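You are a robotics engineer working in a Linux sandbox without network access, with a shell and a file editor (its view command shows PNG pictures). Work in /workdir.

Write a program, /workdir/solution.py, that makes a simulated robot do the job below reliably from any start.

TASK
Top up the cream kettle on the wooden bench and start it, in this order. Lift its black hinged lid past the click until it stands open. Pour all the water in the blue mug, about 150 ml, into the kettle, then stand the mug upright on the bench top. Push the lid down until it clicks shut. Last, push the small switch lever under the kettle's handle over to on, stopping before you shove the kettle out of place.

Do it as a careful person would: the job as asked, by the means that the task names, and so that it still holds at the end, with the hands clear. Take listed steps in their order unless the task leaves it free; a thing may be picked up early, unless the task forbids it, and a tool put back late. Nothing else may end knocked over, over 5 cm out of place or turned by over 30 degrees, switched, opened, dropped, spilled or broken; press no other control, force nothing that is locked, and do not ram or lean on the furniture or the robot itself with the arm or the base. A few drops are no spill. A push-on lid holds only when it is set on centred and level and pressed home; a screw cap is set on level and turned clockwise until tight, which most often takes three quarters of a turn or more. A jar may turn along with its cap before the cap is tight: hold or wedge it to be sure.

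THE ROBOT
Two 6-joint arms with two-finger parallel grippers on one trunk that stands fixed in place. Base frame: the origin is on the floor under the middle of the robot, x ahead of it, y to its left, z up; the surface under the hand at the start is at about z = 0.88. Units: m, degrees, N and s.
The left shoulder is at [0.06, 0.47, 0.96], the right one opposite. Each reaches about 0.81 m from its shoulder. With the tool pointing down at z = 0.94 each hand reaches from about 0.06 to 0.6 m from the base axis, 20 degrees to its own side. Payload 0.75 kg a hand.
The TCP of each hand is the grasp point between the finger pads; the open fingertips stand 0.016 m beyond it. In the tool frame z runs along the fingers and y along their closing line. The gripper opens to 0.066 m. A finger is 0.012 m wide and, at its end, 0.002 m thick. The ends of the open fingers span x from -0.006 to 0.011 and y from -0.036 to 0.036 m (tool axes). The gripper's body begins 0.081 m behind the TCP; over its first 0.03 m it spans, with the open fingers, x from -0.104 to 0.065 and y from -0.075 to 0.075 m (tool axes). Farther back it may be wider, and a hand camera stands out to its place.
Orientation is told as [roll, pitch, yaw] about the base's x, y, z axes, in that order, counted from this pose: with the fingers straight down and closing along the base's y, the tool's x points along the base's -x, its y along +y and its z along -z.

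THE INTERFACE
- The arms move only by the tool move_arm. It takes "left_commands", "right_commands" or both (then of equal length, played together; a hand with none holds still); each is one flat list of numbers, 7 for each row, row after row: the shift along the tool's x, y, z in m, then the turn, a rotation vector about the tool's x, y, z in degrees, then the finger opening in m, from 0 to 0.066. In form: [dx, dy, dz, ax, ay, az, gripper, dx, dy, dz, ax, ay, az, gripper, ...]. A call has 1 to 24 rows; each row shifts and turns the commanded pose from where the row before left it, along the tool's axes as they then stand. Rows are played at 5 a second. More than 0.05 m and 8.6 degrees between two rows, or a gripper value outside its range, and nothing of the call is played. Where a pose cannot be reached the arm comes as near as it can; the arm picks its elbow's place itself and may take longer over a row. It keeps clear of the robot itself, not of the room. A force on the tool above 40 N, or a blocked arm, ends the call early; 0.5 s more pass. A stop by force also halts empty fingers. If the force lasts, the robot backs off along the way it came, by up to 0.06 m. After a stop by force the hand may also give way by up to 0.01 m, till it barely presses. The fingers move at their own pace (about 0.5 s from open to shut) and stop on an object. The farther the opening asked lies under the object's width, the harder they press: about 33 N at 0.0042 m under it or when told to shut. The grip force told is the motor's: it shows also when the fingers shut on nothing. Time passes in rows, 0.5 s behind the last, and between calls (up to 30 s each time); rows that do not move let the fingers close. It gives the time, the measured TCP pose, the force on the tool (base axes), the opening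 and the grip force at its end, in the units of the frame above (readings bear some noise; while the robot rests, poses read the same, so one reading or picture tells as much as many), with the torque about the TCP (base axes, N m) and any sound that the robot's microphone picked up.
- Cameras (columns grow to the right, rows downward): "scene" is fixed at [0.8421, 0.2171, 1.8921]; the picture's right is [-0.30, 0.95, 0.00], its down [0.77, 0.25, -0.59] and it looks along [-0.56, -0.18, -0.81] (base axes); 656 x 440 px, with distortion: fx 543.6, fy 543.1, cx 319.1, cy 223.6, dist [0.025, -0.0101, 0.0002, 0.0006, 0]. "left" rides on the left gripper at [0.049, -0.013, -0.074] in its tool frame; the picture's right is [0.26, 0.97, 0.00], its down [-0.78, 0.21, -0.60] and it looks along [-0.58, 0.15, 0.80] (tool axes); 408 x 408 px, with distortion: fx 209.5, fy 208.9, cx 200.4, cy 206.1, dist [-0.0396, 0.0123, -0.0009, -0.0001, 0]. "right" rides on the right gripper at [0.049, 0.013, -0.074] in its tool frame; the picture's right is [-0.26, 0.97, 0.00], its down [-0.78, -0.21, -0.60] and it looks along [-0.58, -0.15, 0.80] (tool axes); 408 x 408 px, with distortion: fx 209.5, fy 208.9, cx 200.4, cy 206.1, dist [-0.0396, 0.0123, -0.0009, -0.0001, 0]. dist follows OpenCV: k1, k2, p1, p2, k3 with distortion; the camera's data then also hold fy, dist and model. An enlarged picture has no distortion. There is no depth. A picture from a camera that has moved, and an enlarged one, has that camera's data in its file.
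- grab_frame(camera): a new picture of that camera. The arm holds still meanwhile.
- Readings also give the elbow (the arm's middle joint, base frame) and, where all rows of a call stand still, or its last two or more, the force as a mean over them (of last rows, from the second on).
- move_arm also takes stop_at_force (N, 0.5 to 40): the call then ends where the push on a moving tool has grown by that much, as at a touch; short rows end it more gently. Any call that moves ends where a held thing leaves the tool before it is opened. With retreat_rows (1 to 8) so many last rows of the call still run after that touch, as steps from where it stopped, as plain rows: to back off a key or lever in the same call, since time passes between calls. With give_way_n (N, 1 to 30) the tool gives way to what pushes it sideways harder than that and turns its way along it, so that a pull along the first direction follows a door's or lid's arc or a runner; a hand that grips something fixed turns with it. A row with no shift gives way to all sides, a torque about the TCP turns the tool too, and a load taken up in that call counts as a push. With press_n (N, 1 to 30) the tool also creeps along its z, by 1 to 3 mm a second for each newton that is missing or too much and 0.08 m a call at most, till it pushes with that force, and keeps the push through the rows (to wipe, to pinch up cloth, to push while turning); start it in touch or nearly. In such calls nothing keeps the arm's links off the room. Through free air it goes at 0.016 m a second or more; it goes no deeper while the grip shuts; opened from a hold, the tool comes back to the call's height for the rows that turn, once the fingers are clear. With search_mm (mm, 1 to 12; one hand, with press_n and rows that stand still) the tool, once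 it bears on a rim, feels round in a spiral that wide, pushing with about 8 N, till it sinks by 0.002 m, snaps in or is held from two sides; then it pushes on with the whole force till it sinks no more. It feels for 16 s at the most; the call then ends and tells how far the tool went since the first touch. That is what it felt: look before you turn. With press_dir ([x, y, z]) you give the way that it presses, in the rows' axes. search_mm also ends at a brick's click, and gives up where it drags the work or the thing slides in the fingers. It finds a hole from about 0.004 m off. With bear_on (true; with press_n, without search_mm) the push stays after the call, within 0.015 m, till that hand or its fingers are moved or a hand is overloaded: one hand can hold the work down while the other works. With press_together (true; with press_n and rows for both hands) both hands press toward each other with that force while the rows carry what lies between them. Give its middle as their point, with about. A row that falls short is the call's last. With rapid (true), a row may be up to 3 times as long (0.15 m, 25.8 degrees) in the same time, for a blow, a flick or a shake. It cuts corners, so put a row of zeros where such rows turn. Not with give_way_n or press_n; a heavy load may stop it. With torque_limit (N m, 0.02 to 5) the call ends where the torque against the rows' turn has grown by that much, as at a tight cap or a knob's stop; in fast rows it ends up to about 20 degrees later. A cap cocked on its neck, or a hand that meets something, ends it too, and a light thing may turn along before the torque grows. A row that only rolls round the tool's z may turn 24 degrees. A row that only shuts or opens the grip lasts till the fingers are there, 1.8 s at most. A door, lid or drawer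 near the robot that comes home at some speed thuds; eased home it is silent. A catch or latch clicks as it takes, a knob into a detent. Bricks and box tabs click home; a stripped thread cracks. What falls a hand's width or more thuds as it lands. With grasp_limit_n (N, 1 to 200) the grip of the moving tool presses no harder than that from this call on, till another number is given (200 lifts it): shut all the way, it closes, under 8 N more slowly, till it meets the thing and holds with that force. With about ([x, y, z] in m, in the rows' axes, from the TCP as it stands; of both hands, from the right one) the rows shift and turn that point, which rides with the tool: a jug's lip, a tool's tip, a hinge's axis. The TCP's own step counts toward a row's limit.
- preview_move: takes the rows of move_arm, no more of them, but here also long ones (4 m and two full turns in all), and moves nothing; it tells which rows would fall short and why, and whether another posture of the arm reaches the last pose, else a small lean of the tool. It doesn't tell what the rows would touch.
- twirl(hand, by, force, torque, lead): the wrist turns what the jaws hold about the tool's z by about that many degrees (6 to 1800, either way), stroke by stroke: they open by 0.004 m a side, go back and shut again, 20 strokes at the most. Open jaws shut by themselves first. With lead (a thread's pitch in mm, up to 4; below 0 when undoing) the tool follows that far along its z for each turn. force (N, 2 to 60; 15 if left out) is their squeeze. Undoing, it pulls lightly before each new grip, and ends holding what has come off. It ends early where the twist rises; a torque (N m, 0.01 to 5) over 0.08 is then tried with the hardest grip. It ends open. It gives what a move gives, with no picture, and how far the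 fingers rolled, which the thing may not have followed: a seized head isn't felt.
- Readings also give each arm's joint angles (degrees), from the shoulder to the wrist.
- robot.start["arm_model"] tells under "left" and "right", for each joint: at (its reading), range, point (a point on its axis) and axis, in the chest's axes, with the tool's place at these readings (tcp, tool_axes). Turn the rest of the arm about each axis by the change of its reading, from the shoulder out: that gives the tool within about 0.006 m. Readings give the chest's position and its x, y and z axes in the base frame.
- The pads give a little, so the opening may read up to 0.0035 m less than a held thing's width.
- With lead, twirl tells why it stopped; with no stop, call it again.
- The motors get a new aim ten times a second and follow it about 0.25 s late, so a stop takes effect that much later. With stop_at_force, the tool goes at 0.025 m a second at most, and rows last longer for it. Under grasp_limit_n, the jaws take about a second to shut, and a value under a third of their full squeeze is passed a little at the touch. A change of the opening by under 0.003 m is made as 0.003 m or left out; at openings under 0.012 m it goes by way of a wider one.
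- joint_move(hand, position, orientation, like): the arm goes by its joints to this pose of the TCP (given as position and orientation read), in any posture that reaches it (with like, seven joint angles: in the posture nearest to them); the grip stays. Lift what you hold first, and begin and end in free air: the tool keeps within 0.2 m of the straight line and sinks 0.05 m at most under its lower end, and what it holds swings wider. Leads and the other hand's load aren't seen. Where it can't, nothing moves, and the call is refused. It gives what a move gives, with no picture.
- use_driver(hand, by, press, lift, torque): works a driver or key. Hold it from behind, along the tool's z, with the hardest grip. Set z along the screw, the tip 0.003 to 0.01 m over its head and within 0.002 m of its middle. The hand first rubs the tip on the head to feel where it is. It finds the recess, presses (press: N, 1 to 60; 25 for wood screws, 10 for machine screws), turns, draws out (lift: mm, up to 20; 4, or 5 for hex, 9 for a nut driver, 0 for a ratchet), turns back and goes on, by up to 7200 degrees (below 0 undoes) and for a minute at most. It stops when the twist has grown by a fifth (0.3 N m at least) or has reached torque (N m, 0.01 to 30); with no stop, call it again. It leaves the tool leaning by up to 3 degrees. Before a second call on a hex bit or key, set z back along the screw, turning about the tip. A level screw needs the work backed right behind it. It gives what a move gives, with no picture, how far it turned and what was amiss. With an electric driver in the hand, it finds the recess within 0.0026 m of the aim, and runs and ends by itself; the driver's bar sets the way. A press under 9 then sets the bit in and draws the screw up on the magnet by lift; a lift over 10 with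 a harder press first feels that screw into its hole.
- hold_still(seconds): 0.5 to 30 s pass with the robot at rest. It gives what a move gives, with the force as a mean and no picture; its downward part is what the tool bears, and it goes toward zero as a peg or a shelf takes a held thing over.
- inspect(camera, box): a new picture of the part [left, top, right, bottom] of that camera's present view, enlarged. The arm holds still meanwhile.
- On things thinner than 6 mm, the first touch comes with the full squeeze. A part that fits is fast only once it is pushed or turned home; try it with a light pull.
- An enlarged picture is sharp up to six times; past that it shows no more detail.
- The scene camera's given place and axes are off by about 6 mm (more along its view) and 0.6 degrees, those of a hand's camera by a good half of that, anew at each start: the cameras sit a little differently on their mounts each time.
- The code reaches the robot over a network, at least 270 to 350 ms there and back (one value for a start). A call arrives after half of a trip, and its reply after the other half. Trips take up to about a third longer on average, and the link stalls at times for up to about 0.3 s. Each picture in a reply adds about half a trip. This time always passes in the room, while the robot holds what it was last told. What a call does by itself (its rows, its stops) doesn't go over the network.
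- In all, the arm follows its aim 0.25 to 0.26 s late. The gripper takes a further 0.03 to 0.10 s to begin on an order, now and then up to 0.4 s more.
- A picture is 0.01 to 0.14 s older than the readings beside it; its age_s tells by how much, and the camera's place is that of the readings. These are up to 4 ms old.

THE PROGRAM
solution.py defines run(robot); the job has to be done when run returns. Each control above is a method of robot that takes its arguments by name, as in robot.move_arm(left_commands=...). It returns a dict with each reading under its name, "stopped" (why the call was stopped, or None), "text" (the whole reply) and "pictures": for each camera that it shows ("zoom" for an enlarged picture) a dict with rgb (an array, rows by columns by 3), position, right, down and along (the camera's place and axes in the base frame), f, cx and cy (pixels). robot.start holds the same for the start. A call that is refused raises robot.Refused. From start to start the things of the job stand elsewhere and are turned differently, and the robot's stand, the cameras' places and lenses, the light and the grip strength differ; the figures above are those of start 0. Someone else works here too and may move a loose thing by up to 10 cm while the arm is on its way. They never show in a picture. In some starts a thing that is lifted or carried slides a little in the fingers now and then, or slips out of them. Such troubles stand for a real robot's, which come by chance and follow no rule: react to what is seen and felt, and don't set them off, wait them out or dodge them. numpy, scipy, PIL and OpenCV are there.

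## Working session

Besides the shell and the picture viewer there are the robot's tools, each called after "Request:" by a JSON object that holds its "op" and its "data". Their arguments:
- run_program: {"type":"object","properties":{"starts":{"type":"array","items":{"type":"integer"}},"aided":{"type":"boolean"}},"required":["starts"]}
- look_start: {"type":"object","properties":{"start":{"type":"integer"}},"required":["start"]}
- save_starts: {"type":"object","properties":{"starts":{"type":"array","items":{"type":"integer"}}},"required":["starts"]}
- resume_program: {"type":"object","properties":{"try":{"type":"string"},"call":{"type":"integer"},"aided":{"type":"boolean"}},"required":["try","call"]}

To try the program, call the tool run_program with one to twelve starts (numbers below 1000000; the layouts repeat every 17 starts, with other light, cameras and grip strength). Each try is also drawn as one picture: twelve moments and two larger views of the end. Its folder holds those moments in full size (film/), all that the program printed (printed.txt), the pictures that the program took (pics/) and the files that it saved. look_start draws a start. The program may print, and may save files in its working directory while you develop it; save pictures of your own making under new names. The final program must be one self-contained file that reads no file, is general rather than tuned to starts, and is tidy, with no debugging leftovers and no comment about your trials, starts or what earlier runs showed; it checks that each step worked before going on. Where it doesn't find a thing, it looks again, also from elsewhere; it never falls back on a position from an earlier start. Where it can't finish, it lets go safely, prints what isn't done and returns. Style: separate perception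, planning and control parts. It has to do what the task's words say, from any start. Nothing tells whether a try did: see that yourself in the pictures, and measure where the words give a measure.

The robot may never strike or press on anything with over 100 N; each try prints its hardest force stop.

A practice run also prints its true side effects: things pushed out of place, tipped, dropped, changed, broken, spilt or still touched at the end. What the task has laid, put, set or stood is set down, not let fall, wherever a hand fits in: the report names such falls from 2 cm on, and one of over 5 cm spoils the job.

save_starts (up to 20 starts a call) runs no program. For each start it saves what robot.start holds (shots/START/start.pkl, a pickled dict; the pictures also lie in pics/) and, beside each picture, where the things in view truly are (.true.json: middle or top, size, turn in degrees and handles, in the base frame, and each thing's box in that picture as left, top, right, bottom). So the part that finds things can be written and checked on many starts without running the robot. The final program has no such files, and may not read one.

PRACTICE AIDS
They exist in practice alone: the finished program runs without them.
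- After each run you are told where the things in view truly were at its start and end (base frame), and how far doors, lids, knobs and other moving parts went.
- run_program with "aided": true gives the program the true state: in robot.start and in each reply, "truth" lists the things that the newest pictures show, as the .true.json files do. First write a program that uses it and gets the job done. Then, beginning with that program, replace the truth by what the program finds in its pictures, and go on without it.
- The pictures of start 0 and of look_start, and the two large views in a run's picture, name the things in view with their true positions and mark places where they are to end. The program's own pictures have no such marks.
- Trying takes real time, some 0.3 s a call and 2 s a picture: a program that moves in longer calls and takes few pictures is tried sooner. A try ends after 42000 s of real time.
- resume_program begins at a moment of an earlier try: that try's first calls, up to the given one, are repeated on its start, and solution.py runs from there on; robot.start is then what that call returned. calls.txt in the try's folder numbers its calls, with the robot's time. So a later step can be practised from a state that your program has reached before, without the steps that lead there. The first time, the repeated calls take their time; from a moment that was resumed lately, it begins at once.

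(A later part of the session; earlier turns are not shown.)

```bash
cd /workdir/dev; ls -la; cat p0_head.py p1_geometry.py p3_edges.py
```

```text
total 168
drwxr-xr-x 3 agent agent  4096 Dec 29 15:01 .
drwxr-xr-x 8 agent agent  4096 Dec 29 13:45 ..
drwxr-xr-x 2 agent agent  4096 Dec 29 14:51 __pycache__
-rw-r--r-- 1 agent agent  1871 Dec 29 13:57 base.py
-rw-r--r-- 1 agent agent  2281 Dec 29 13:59 bundle.py
-rw-r--r-- 1 agent agent  3024 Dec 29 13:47 ex.py
-rw-r--r-- 1 agent agent   581 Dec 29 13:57 fing0.py
-rw-r--r-- 1 agent agent  3129 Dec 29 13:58 fing1.py
-rw-r--r-- 1 agent agent  1462 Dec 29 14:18 fric.py
-rw-r--r-- 1 agent agent   844 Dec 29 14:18 fric2.py
-rw-r--r-- 1 agent agent  1229 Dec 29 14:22 fric3.py
-rw-r--r-- 1 agent agent  1090 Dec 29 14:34 fric4.py
-rw-r--r-- 1 agent agent  3093 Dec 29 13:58 kfit.py
-rw-r--r-- 1 agent agent   792 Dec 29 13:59 kfit2.py
-rw-r--r-- 1 agent agent  2827 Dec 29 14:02 kfit3.py
-rw-r--r-- 1 agent agent  1814 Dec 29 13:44 kin.py
-rw-r--r-- 1 agent agent   508 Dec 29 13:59 krect.py
-rw-r--r-- 1 agent agent  4568 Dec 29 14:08 lab.py
-rw-r--r-- 1 agent agent  2873 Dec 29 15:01 lab2.py
-rw-r--r-- 1 agent agent  1298 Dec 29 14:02 mfit.py
-rw-r--r-- 1 agent agent  1022 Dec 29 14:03 mont.py
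-rw-r--r-- 1 agent agent   829 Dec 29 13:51 ov0.py
-rw-r--r-- 1 agent agent   312 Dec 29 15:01 p0_head.py
-rw-r--r-- 1 agent agent  2668 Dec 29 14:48 p1_geometry.py
-rw-r--r-- 1 agent agent 13846 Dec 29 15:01 p3_edges.py
-rw-r--r-- 1 agent agent  5199 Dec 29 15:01 p4_shapes.py
-rw-r--r-- 1 agent agent  4364 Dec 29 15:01 p5_find.py
-rw-r--r-- 1 agent agent  3438 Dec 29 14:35 p6_arm.py
-rw-r--r-- 1 agent agent  8947 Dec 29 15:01 p6b_plan.py
-rw-r--r-- 1 agent agent  5427 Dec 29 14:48 p7_hand.py
-rw-r--r-- 1 agent agent   861 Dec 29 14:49 t2.py
-rw-r--r-- 1 agent agent   844 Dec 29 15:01 tfind.py
-rw-r--r-- 1 agent agent   851 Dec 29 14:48 tplan.py
import itertools
from functools import partial
from typing import NamedTuple

import cv2
import numpy as np
from numpy.linalg import inv
from scipy.ndimage import gaussian_filter1d, map_coordinates, maximum_filter
from scipy.spatial import ConvexHull
from scipy.spatial.transform import Rotation

BENCH_Z = 0.88
# ---------------------------------------------------------------------------
# Geometry helpers. A pose is a 4 x 4 matrix; angles are in degrees.
# ---------------------------------------------------------------------------

X, Y, Z = np.eye(3)
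TOOL_DOWN = np.diag([-1.0, 1.0, -1.0])


def unit(v):
    v = np.asarray(v, float)
    return v / np.maximum(np.linalg.norm(v, axis=-1, keepdims=True), 1e-12)


def turn(axis, angle):
    return Rotation.from_rotvec(unit(axis) * np.radians(angle)).as_matrix()


def turn_vector(rotation):
    return Rotation.from_matrix(rotation).as_rotvec(degrees=True)


def turn_by(vector):
    return Rotation.from_rotvec(vector, degrees=True).as_matrix()


def pose(place=(0.0, 0.0, 0.0), rotation=np.eye(3)):
    matrix = np.eye(4)
    matrix[:3, :3], matrix[:3, 3] = rotation, place
    return matrix


def swing(pivot, rotation):
    """The rigid motion that turns everything about a point."""
    return pose(pivot - rotation @ pivot, rotation)


def carry(motion, points):
    return np.asarray(points) @ motion[:3, :3].T + motion[:3, 3]


def heading(angle):
    return np.array([np.cos(np.radians(angle)), np.sin(np.radians(angle)), 0.0])


def azimuth(vector):
    return np.degrees(np.arctan2(vector[1], vector[0]))


def wrap(angle):
    return (angle + 180.0) % 360.0 - 180.0


def aim(bearing, dip, roll=0.0):
    """Tool axes with the fingers pointing along a bearing, so far below level."""
    return turn(Z, bearing) @ turn(Y, dip - 90.0) @ TOOL_DOWN @ turn(Z, roll)


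def blend(first, second, share):
    step = turn_vector(second[:3, :3] @ first[:3, :3].T)
    return pose(first[:3, 3] + share * (second[:3, 3] - first[:3, 3]),
                turn_by(share * step) @ first[:3, :3])


def apart(first, second):
    """Distance and angle between two poses."""
    return (np.linalg.norm(second[:3, 3] - first[:3, 3]),
            np.linalg.norm(turn_vector(second[:3, :3] @ first[:3, :3].T)))


def standing(place, yaw):
    """Pose of a thing that stands upright on the bench."""
    return pose([place[0], place[1], BENCH_Z], turn(Z, yaw))


def placed(spot, point, rotation):
    """The pose with these axes that brings a spot of its own frame to a point."""
    return pose(point - rotation @ spot, rotation)


def stepped(poses, length, angle):
    """A path through these poses in short steps, without the first pose."""
    path = []
    for start, end in zip(poses, poses[1:]):
        distance, turned = apart(start, end)
        count = int(max(1, np.ceil(distance / length), np.ceil(turned / angle)))
        path += [blend(start, end, share) for share in np.arange(1, count + 1) / count]
    return path
# ---------------------------------------------------------------------------
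# Perception: outlines of shapes, and fitting them to pictures.
# ---------------------------------------------------------------------------

DARK, CREAM, BLUE, WHITE = range(4)


class Outline(NamedTuple):
    """Points on a thing's edges, the ways along and out across each, and the colour inside."""
    points: np.ndarray
    along: np.ndarray
    outward: np.ndarray
    colour: np.ndarray

    def only(self, keep):
        return Outline(*(field[keep] for field in self))

    def moved(self, motion):
        back = motion[:3, :3].T
        return Outline(carry(motion, self.points), self.along @ back, self.outward @ back, self.colour)


def joined(*outlines):
    return Outline(*(np.concatenate(fields) for fields in zip(*outlines)))


class Surface:
    """Pairs of neighbouring surface points; the silhouette runs between those that face apart."""

    def __init__(self, grids, colour):
        ends = [np.concatenate(grid, axis=-1) for grid in grids]
        self.first = np.concatenate([part.reshape(-1, 6) for g in ends for part in (g[:-1], g[:, :-1])])
        self.second = np.concatenate([part.reshape(-1, 6) for g in ends for part in (g[1:], g[:, 1:])])
        self.colour = colour

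    def silhouette(self, eye):
        a, b = (((eye - end[:, :3]) * end[:, 3:]).sum(1) for end in (self.first, self.second))
        cross = a * b < 0
        share = (a[cross] / (a[cross] - b[cross]))[:, None]
        found = self.first[cross] + share * (self.second[cross] - self.first[cross])
        points, normals = found[:, :3], unit(found[:, 3:])
        return Outline(points, unit(np.cross(points - eye, normals)), normals,
                       np.full(len(points), self.colour))


def turned_surface(profile, colour, around=72, step=0.006):
    """A solid of revolution from its (radius, height) corners, listed from the bottom up."""
    rows = []
    for start, end in zip(np.array(profile[:-1]), np.array(profile[1:])):
        along = unit(end - start)
        for share in np.linspace(0, 1, int(np.linalg.norm(end - start) / step) + 2):
            rows.append([*(start + share * (end - start)), along[1], -along[0]])
    radius, height, out, up = np.array(rows).T[:, :, None, None]
    spokes = np.array([heading(a) for a in np.linspace(0, 360, around + 1)])
    return Surface([(radius * spokes + height * Z, out * spokes + up * Z)], colour)


def spaced(path, step):
    """Points at even steps along a line of corners."""
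    path = np.array(path, float)
    length = np.r_[0, np.cumsum(np.linalg.norm(np.diff(path, axis=0), axis=1))]
    at = np.linspace(0, length[-1], int(length[-1] / step) + 2)
    return np.stack([np.interp(at, length, column) for column in path.T], axis=1)


def tube_surface(path, radius, colour, step=0.005):
    """A round bar along a path that lies in the x-z plane."""
    line = spaced(path, step)
    side = np.cross(unit(np.gradient(line, axis=0)), Y)
    angle = np.linspace(0, 2 * np.pi, 13)[None, :, None]
    normals = np.cos(angle) * side[:, None] + np.sin(angle) * Y
    return Surface([(line[:, None] + radius * normals, normals)], colour)


def hull_surface(corners, colour, step=0.003):
    """The convex solid with these corners."""
    hull = ConvexHull(corners)
    grids = []
    for face, neighbours in enumerate(hull.neighbors):
        for other in neighbours[neighbours > face]:
            normals = hull.equations[[face, other], :3]
            if normals[0] @ normals[1] < 0.9999:
                edge = np.intersect1d(hull.simplices[face], hull.simplices[other])
                line = spaced(hull.points[edge], step)
                line = (line[:-1] + line[1:]) / 2
                grids.append((np.stack([line, line], 1), np.broadcast_to(normals, (len(line), 2, 3))))
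    return Surface(grids, colour)


def box_corners(low, high):
    return np.array(list(itertools.product(*zip(low, high))))


def box_points(low, high):
    axes = [np.linspace(a, b, int((b - a) / 0.015) + 2) for a, b in zip(low, high)]
    return np.stack(np.meshgrid(*axes), axis=-1).reshape(-1, 3)


def ring(radius, height, colour, around=72):
    """A level circle with the colour inside it."""
    out = np.array([heading(a) for a in np.arange(0, 360, 360 / around)])
    return Outline(radius * out + height * Z, np.cross(Z, out), out, np.full(around, colour))


def seam(radius, height, colour, eye):
    """The near side of a circle round a turned body, with the colour below it."""
    circle = ring(radius, height, colour)
    near = (unit((eye - circle.points) * [1, 1, 0]) * circle.outward).sum(1) > 0.15
    return circle._replace(outward=np.tile(Z, (len(near), 1))).only(near)


def unhidden(outline, eye, profile, reach=0.26):
    """The part of an outline that a turned body with this profile does not hide."""
    steps = np.arange(0.004, reach, 0.004)[None, :, None]
    rays = outline.points[:, None] + steps * unit(eye - outline.points)[:, None]
    radius, height = np.array(profile).T
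    body = np.interp(rays[..., 2], height, radius, left=0, right=0) - 0.0008
    return outline.only(~(np.hypot(rays[..., 0], rays[..., 1]) < body).any(1))


class View:
    """A picture, its lens and its camera's pose."""

    def __init__(self, picture):
        self.picture = picture
        self.camera = pose(picture["position"], Rotation.from_matrix(
            np.array([picture[axis] for axis in ("right", "down", "along")]).T).as_matrix())
        rgb = cv2.GaussianBlur(picture["rgb"].astype(np.float32), (0, 0), 0.9)
        total = rgb.sum(2) + 24.0
        self.light = np.log(total / np.percentile(total, 90))
        self.blue = (rgb[..., 2] - rgb[..., 0]) / total
        self.green = (rgb[..., 1] - rgb[..., 0]) / total
        self.height, self.width = total.shape
        self.free = np.zeros(total.shape, np.float32)
        self.free[3:-3, 3:-3] = 1.0

    @property
    def eye(self):
        return self.camera[:3, 3]

    def pixels(self, points):
        local = (np.asarray(points) - self.eye) @ self.camera[:3, :3]
        depth = np.maximum(local[..., 2], 0.005)
        x, y = np.clip(local[..., 0] / depth, -2, 2), np.clip(local[..., 1] / depth, -2, 2)
        k1, k2, p1, p2, _ = self.picture.get("dist", np.zeros(5))
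        r2 = x * x + y * y
        scale = 1 + k1 * r2 + k2 * r2 * r2
        u = x * scale + 2 * p1 * x * y + p2 * (r2 + 2 * x * x)
        v = y * scale + p1 * (r2 + 2 * y * y) + 2 * p2 * x * y
        focal = self.picture["f"]
        return np.stack([focal * u + self.picture["cx"],
                         self.picture.get("fy", focal) * v + self.picture["cy"]], axis=-1)

    def shows(self, points, margin=0):
        column, row = np.moveaxis(self.pixels(points), -1, 0)
        return (((np.asarray(points) - self.eye) @ self.camera[:3, 2] > 0.02) & (column > margin) & (row > margin)
                & (column < self.width - margin) & (row < self.height - margin))

    def pixels_per_metre(self, point):
        return self.picture["f"] / np.linalg.norm(point - self.eye)

    @staticmethod
    def sample(layer, pixels):
        flat = pixels.reshape(-1, 2)
        values = map_coordinates(layer, [flat[:, 1], flat[:, 0]], order=1, mode="nearest")
        return values.reshape(pixels.shape[:-1])

    def cover(self, corners, margin):
        """Leave out of all fits what a convex solid hides."""
        hidden = np.zeros(self.free.shape, np.uint8)
        cv2.fillConvexPoly(hidden, cv2.convexHull(np.round(self.pixels(corners)).astype(np.int32)), 1)
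        self.free[cv2.dilate(hidden, np.ones((2 * margin + 1,) * 2, np.uint8)) > 0] = 0.0

    def trace(self, outline):
        """Each outline point's pixel, and the direction across the edge there."""
        here = self.pixels(outline.points)
        across = unit(self.pixels(outline.points + 2e-4 * outline.along) - here)[:, ::-1] * [1, -1]
        outward = self.pixels(outline.points + 2e-4 * outline.outward) - here
        return here, across * np.sign((across * outward).sum(1, keepdims=True))

    def contrast(self, pixels, across, colour, gap=1.3):
        """From 0 to 1: how much the picture looks like the expected edge at these pixels."""
        inner, outer = pixels - gap * across, pixels + gap * across
        light_in, blue_in = self.sample(self.light, inner), self.sample(self.blue, inner)
        lighter = self.sample(self.light, outer) - light_in
        bluer = self.sample(self.blue, outer) - blue_in
        dark = lighter / 0.5 * np.clip((-0.15 - light_in) / 0.4, 0, 1)
        cream = np.hypot(lighter / 0.4, bluer / 0.07) * np.clip((light_in + 1.1) / 0.4, 0, 1) - 0.1
        blue = (lighter / 1.0 - bluer / 0.16) * np.clip((blue_in + 0.14) / 0.08, 0, 1)
        white = -lighter / 0.35 * np.clip((blue_in + 0.14) / 0.06, 0, 1) * np.clip((light_in + 0.9) / 0.4, 0, 1)
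        strength = np.maximum(np.choose(colour, [dark, cream, blue, white]), 0)
        return strength / (0.6 + strength) * self.sample(self.free, pixels)

    def agreement(self, outline, slack=1.5):
        """The contrast at each outline point, or up to slack pixels beside it."""
        here, across = self.trace(outline)
        offsets = np.linspace(-slack, slack, 3)[None, :, None]
        return self.contrast(here[:, None] + offsets * across[:, None], across[:, None],
                             outline.colour[:, None]).max(1)

    def match(self, outline):
        """Mean contrast along the part of an outline that is in view."""
        return self.agreement(outline).sum() / (self.sample(self.free, self.pixels(outline.points)).sum() + 5.0)


class Fit(NamedTuple):
    pose: np.ndarray
    support: float
    count: int


def seen_outline(view, shape, at):
    return shape(carry(np.linalg.inv(at), view.eye)).moved(at)


def nearest_edges(view, outline, reach):
    """Offset in pixels to the likeliest edge across each outline point, and its contrast."""
    here, across = view.trace(outline)
    offsets = np.arange(-reach - 1.0, reach + 1.01, 0.5)
    profile = view.contrast(here[:, None] + offsets[None, :, None] * across[:, None],
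                            across[:, None], outline.colour[:, None])
    before, middle, after = profile[:, :-2], profile[:, 1:-1], profile[:, 2:]
    peaks = np.where((middle >= before) & (middle > after), middle, 0.0)
    best = (peaks * np.exp(-0.5 * (offsets[1:-1] / reach) ** 2)).argmax(1)
    rows = np.arange(len(best))
    low, top, high = before[rows, best], middle[rows, best], after[rows, best]
    fine = np.clip(0.25 * (high - low) / np.maximum(2 * top - low - high, 1e-6), -0.25, 0.25)
    return here, across, offsets[best + 1] + fine, peaks[rows, best] * view.sample(view.free, here)


def refine(view, shape, start, expected, pivot, spread, reaches=(9, 6, 4, 3, 2, 2)):
    """Move a shape onto the picture's edges; spread says how far from expected it may well be."""
    spread = np.array(spread, float)

    def motion(steps):
        return pose(steps[3:] * spread[3:]) @ swing(pivot, turn_by(steps[:3] * spread[:3]))

    offset = start @ np.linalg.inv(expected)
    steps = np.r_[turn_vector(offset[:3, :3]), carry(offset, pivot) - pivot] / spread
    for reach in reaches:
        at = motion(steps) @ expected
        outline = seen_outline(view, shape, at)
        here, across, gap, strength = nearest_edges(view, outline, reach)
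        points = carry(np.linalg.inv(motion(steps)), outline.points)
        slope = np.stack([((view.pixels(carry(motion(steps + 0.01 * one), points)) - here) * across).sum(1)
                          for one in np.eye(6)], axis=1) / 0.01
        change = np.zeros(6)
        for scale in (reach, reach / 2, reach / 3, reach / 3):
            weight = 0.25 * strength ** 2 / (1 + ((gap - slope @ change) / scale) ** 2) ** 2
            change = np.linalg.solve(slope.T @ (weight[:, None] * slope) + np.eye(6),
                                     slope.T @ (weight * gap) - steps)
        steps = steps + change
    at = motion(steps) @ expected
    here, _, gap, strength = nearest_edges(view, seen_outline(view, shape, at), 2)
    agree = int(((strength > 0.2) & (np.abs(gap) < 1.5)).sum())
    return Fit(at, agree / max(view.sample(view.free, here).sum(), 1.0), agree)


def shifted_guesses(view, shape, expected, radius, count):
    """Poses at which the shape, slid across the picture by up to radius pixels, matches best."""
    outline = seen_outline(view, shape, expected)
    outline = outline.only(view.shows(outline.points, margin=-radius))
    if len(outline.points) < 10:
        return []
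    outline = outline.only(slice(None, None, max(1, len(outline.points) // 160)))
    here, across = view.trace(outline)
    steps = np.arange(-radius, radius + 1, 3.0)
    shifts = np.stack(np.meshgrid(steps, steps), axis=-1)
    score = view.contrast(here + shifts[:, :, None], across, outline.colour, gap=3.0).sum(2)
    peaks = np.argwhere(score == maximum_filter(score, size=5))
    middle = outline.points.mean(0)
    sideways = np.linalg.svd((middle - view.eye)[None])[2][1:]
    slope = (view.pixels(middle + 1e-3 * sideways) - view.pixels(middle)) / 1e-3
    guesses = []
    for row, column in sorted(peaks, key=lambda peak: -score[tuple(peak)])[:count]:
        target = middle + np.linalg.solve(slope.T, shifts[row, column]) @ sideways
        bend = np.cross(unit(middle - view.eye), unit(target - view.eye))
        guesses.append(swing(view.eye, turn_by(np.degrees(bend))) @ expected)
    return guesses


def fit_shape(view, shape, expected, pivot, spread, radius):
    """The best of several fits that begin round the expected pose."""
    starts = [expected] + shifted_guesses(view, shape, expected, radius, 3)
    return max((refine(view, shape, start, expected, pivot, spread) for start in starts),
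               key=lambda fit: fit.count)
```

```bash
cd /workdir/dev; cat p4_shapes.py p5_find.py
```

```text
# ---------------------------------------------------------------------------
# Perception: the shapes of the things. Each has its origin on the bench under
# its axis, z up and x toward its handle.
# ---------------------------------------------------------------------------

KETTLE_WALL = [(0.0778, 0.0316), (0.0745, 0.08), (0.0676, 0.14), (0.0591, 0.2086)]
KETTLE_BASE = [(0.0865, 0.0), (0.0885, 0.0), (0.0885, 0.022), (0.0865, 0.022)]
KETTLE_PROFILE = KETTLE_BASE[1:3] + [(0.0778, 0.0221)] + KETTLE_WALL + [(0.0591, 0.212)]
KETTLE_RIM_HEIGHT = 0.212
KETTLE_HANDLE = [(x, 0.0, z) for x, z in (
    (0.0798, 0.0535), (0.101, 0.0583), (0.1134, 0.063), (0.122, 0.0705), (0.1267, 0.0809),
    (0.1276, 0.0941), (0.1224, 0.1674), (0.1196, 0.1801), (0.1134, 0.189), (0.1039, 0.1941),
    (0.0909, 0.1953), (0.0631, 0.1939))]
LID_PROFILE = [(0.057, 0.2113), (0.059, 0.2133), (0.059, 0.2153), (0.055, 0.2173),
               (0.04, 0.2209), (0.02, 0.223), (0.002, 0.2237)]
LID_FRONT = -0.040
LID_HINGE = np.array([0.062, 0.0, 0.215])
LID_OPEN = 82.0
KNOB = np.array([-0.013, 0.0, 0.238])
KNOB_PROFILE = [(0.0058, 0.2247), (0.0058, 0.2306), (0.0096, 0.2336), (0.0116, 0.2366),
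                (0.0116, 0.2393), (0.0086, 0.2418), (0.001, 0.2423)]
SWITCH_BEARING = -60.0
SWITCH_PIVOT = np.array([0.0726, 0.0, 0.038])
SWITCH_PADDLE = box_corners((0.0978, -0.0111, 0.034), (0.1247, 0.0111, 0.042))
SWITCH_ON = 14.0

MUG_PROFILE = [(0.0357, 0.0013), (0.0368, 0.0041), (0.039, 0.093), (0.038, 0.0945)]
MUG_HEIGHT = 0.095
MUG_RIM_RADIUS = 0.0375
MUG_HANDLE = [(0.039 + 0.0315 * np.cos(a), 0.0, 0.052 + 0.029 * np.sin(a))
              for a in np.radians(np.linspace(-80, 80, 12))]

PRESS_PLATE = ((-0.10, -0.06, 0.0), (0.16, 0.06, 0.015))
PRESS_COLUMN = ((0.10, -0.02, 0.015), (0.145, 0.02, 0.21))
PRESS_BEAM = ((-0.02, -0.02, 0.14), (0.10, 0.02, 0.18))
PRESS_STEEL = [((-0.033, -0.033, 0.015), (0.033, 0.033, 0.03)), ((-0.028, -0.028, 0.10), (0.028, 0.028, 0.125)),
               ((-0.01, -0.01, 0.125), (0.01, 0.01, 0.225))]
PRESS_LEVER = [(0.125, 0.0, 0.21), (0.015, 0.0, 0.45)]

FINGER = np.array([(x, y, z) for z, xs, ys in ((0.016, (-0.0004, 0.0091), (0.0, 0.0019)),
                                               (-0.045, (-0.0219, 0.0216), (0.0058, 0.0279)))
                   for x in xs for y in ys])
FINGER_ROOT = np.array([(x, y, z) for x, z in ((-0.029, -0.066), (0.03, -0.05), (0.032, -0.056), (0.029, -0.066))
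                        for y in (0.0075, 0.031)])

SURFACES = {
    "base": turned_surface(KETTLE_BASE, DARK),
    "wall": turned_surface(KETTLE_WALL, CREAM),
    "handle": tube_surface(KETTLE_HANDLE, 0.0112, DARK),
    "lid": turned_surface([(0.002, 0.2112)] + LID_PROFILE, DARK, step=1.0),
    "knob": turned_surface(KNOB_PROFILE, DARK, around=24),
    "paddle": hull_surface(SWITCH_PADDLE, DARK),
    "mug": turned_surface([(0.0337, 0.0013)] + MUG_PROFILE, BLUE, step=0.004),
    "mug handle": tube_surface(MUG_HANDLE, 0.0062, BLUE, step=0.003),
}


def part_outline(name, placing, eye):
    return SURFACES[name].silhouette(carry(np.linalg.inv(placing), eye)).moved(placing)


def lid_placing(angle):
    return swing(LID_HINGE, turn(Y, angle))


def switch_placing(angle):
    return pose(rotation=turn(Z, SWITCH_BEARING)) @ swing(SWITCH_PIVOT, turn(Y, angle))


def lid_outline(angle, eye):
    placing = lid_placing(angle)
    disc = SURFACES["lid"].silhouette(carry(np.linalg.inv(placing), eye))
    disc = disc.only(disc.points[:, 0] > LID_FRONT).moved(placing)
    return joined(disc, part_outline("knob", placing @ pose(KNOB * X), eye))


def switch_outline(angle, eye):
    return unhidden(part_outline("paddle", switch_placing(angle), eye), eye, KETTLE_PROFILE)


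def kettle_outline(eye, lid=0.0, switch=0.0):
    """The kettle's edges; lid or switch is None where its angle isn't known."""
    wall = SURFACES["wall"].silhouette(eye)
    top = seam(*KETTLE_WALL[-1], CREAM, eye)
    parts = [SURFACES["base"].silhouette(eye), SURFACES["handle"].silhouette(eye),
             seam(*KETTLE_WALL[0], DARK, eye), top.only(top.points[:, 0] > -0.025),
             wall.only((wall.points[:, 0] > -0.03) | (wall.points[:, 2] < 0.17))]
    if lid is not None:
        parts.append(lid_outline(lid, eye))
    if switch is not None:
        parts.append(switch_outline(switch, eye))
    return unhidden(joined(*parts), eye, KETTLE_PROFILE)


def kettle_body_outline(eye):
    """The edges that are the same however the kettle is turned."""
    parts = [SURFACES[name].silhouette(eye) for name in ("base", "wall", "lid")]
    seams = [seam(*KETTLE_WALL[0], DARK, eye), seam(*KETTLE_WALL[-1], CREAM, eye)]
    return unhidden(joined(*parts, *seams), eye, KETTLE_PROFILE)


def mug_outline(eye):
    body = SURFACES["mug"].silhouette(eye)
    if eye[2] < MUG_HEIGHT + 0.005:
        return body
    return joined(body, ring(MUG_RIM_RADIUS, MUG_HEIGHT, WHITE))


def finger_corners(corners, opening):
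    return [(corners + Y * opening / 2) * [1, side, 1] for side in (1, -1)]


def fingers_outline(eye, opening=0.066):
    edges = joined(*(hull_surface(finger, DARK).silhouette(eye) for finger in finger_corners(FINGER, opening)))
    return edges.only(edges.points[:, 2] > -0.03)
# ---------------------------------------------------------------------------
# Perception: finding the things, and telling the state they are in.
# ---------------------------------------------------------------------------

WORK_AREA = np.array([[0.22, -0.55], [0.72, 0.35]])


def likely_places(view, shape, count):
    """Places on the bench where a round standing shape matches the picture best."""
    cell, fine = 0.1, 14
    steps = (np.arange(fine) + 0.5) * cell / fine - cell / 2
    shifts = np.stack([*np.meshgrid(steps, steps, indexing="ij"), np.zeros((fine, fine))], axis=-1)
    xs, ys = (np.arange(low + cell / 2, high, cell) for low, high in WORK_AREA.T)
    score = np.zeros((len(xs), fine, len(ys), fine))
    for (i, x), (j, y) in itertools.product(enumerate(xs), enumerate(ys)):
        outline = seen_outline(view, shape, standing((x, y), 0))
        if view.shows(outline.points, margin=-40).any():
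            outline = outline.only(slice(None, None, max(1, len(outline.points) // 90)))
            pixels = view.pixels(outline.points + shifts[:, :, None])
            score[i, :, j] = view.contrast(pixels, view.trace(outline)[1], outline.colour, gap=2.5).mean(2)
    score = score.reshape(len(xs) * fine, -1)
    peaks = sorted(np.argwhere(score == maximum_filter(score, size=7)), key=lambda peak: -score[tuple(peak)])
    return [WORK_AREA[0] + (peak + 0.5) * cell / fine for peak in peaks[:count]]


def best_angle(view, outline_at, angles):
    return max(angles, key=lambda angle: view.match(outline_at(angle)) if len(outline_at(angle).points) else 0.0)


def upright(at):
    return standing(at[:2, 3], azimuth(at[:, 0]))


def find_kettle(view, lid):
    """The kettle's pose, or None; the view's camera is set right by it."""
    shape, fits = partial(kettle_outline, lid=lid, switch=None), []
    spread = [0.7, 0.7, 6.0, 0.015, 0.015, 0.006]
    for place in likely_places(view, kettle_body_outline, 3):
        rough = standing(place, 0)
        body = refine(view, kettle_body_outline, rough, rough, rough[:3, 3], spread).pose
        turned = [body @ pose(rotation=turn(Z, yaw)) for yaw in range(0, 360, 6)]
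        at = max(turned, key=lambda at: view.agreement(seen_outline(view, shape, at), slack=3.0).sum())
        fits.append(refine(view, shape, at, upright(at), at[:3, 3], spread))
    fit = max(fits, key=lambda fit: fit.count)
    if fit.support < 0.35 or fit.count < 60:
        return None
    kettle = upright(fit.pose)
    view.camera = kettle @ inv(fit.pose) @ view.camera
    return kettle


def hide_kettle(view, kettle):
    view.cover(carry(kettle, np.concatenate([ring(*corner, DARK, 24).points for corner in KETTLE_WALL])), 1)


def find_mug(view, error):
    """The upright mug's pose but for its handle, or None; error is the camera's, in degrees."""
    spread = [error, error, 1.0, 0.015, 0.015, 0.006]
    places = [standing(place, 0) for place in likely_places(view, mug_outline, 3)]
    fit = max((refine(view, mug_outline, at, at, at[:3, 3], spread) for at in places), key=lambda fit: fit.count)
    return fit if fit.support > 0.55 and fit.count > 45 else None


def handle_scores(view, mug):
    """For each whole degree: how well the blue beside the mug's body suits a handle turned so."""
    free = view.free.copy()
    view.cover(carry(mug, np.concatenate([ring(*corner, BLUE, 36).points for corner in MUG_PROFILE])), 1)
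    bar = spaced(MUG_HANDLE, 0.003)
    bar = np.concatenate([bar + side * Y for side in (-0.003, 0.0, 0.003)])
    pixels = view.pixels(np.array([carry(mug @ pose(rotation=turn(Z, yaw)), bar) for yaw in range(360)]))
    blue = np.clip((view.sample(view.blue, pixels) + 0.04) / 0.08, -1, 1)
    scores = (blue * view.sample(view.free, pixels)).mean(1)
    view.free = free
    return gaussian_filter1d(scores, 3, mode="wrap")


def find_press(view):
    """The pose of the red badge press, or None."""
    red = np.clip((-view.green - 0.2) / 0.08, -0.4, 1) * view.free
    body = np.concatenate([box_points(*box) for box in (PRESS_PLATE, PRESS_COLUMN, PRESS_BEAM)])[::3]
    places = np.stack(np.meshgrid(np.arange(0.35, 0.8, 0.008), np.arange(-0.7, 0.1, 0.008), [BENCH_Z]), -1).reshape(-1, 3)
    scores = np.array([view.sample(red, view.pixels(body + place)).mean() for place in places])
    return standing(places[scores.argmax()], 0) if scores.max() > 0.1 else None
```

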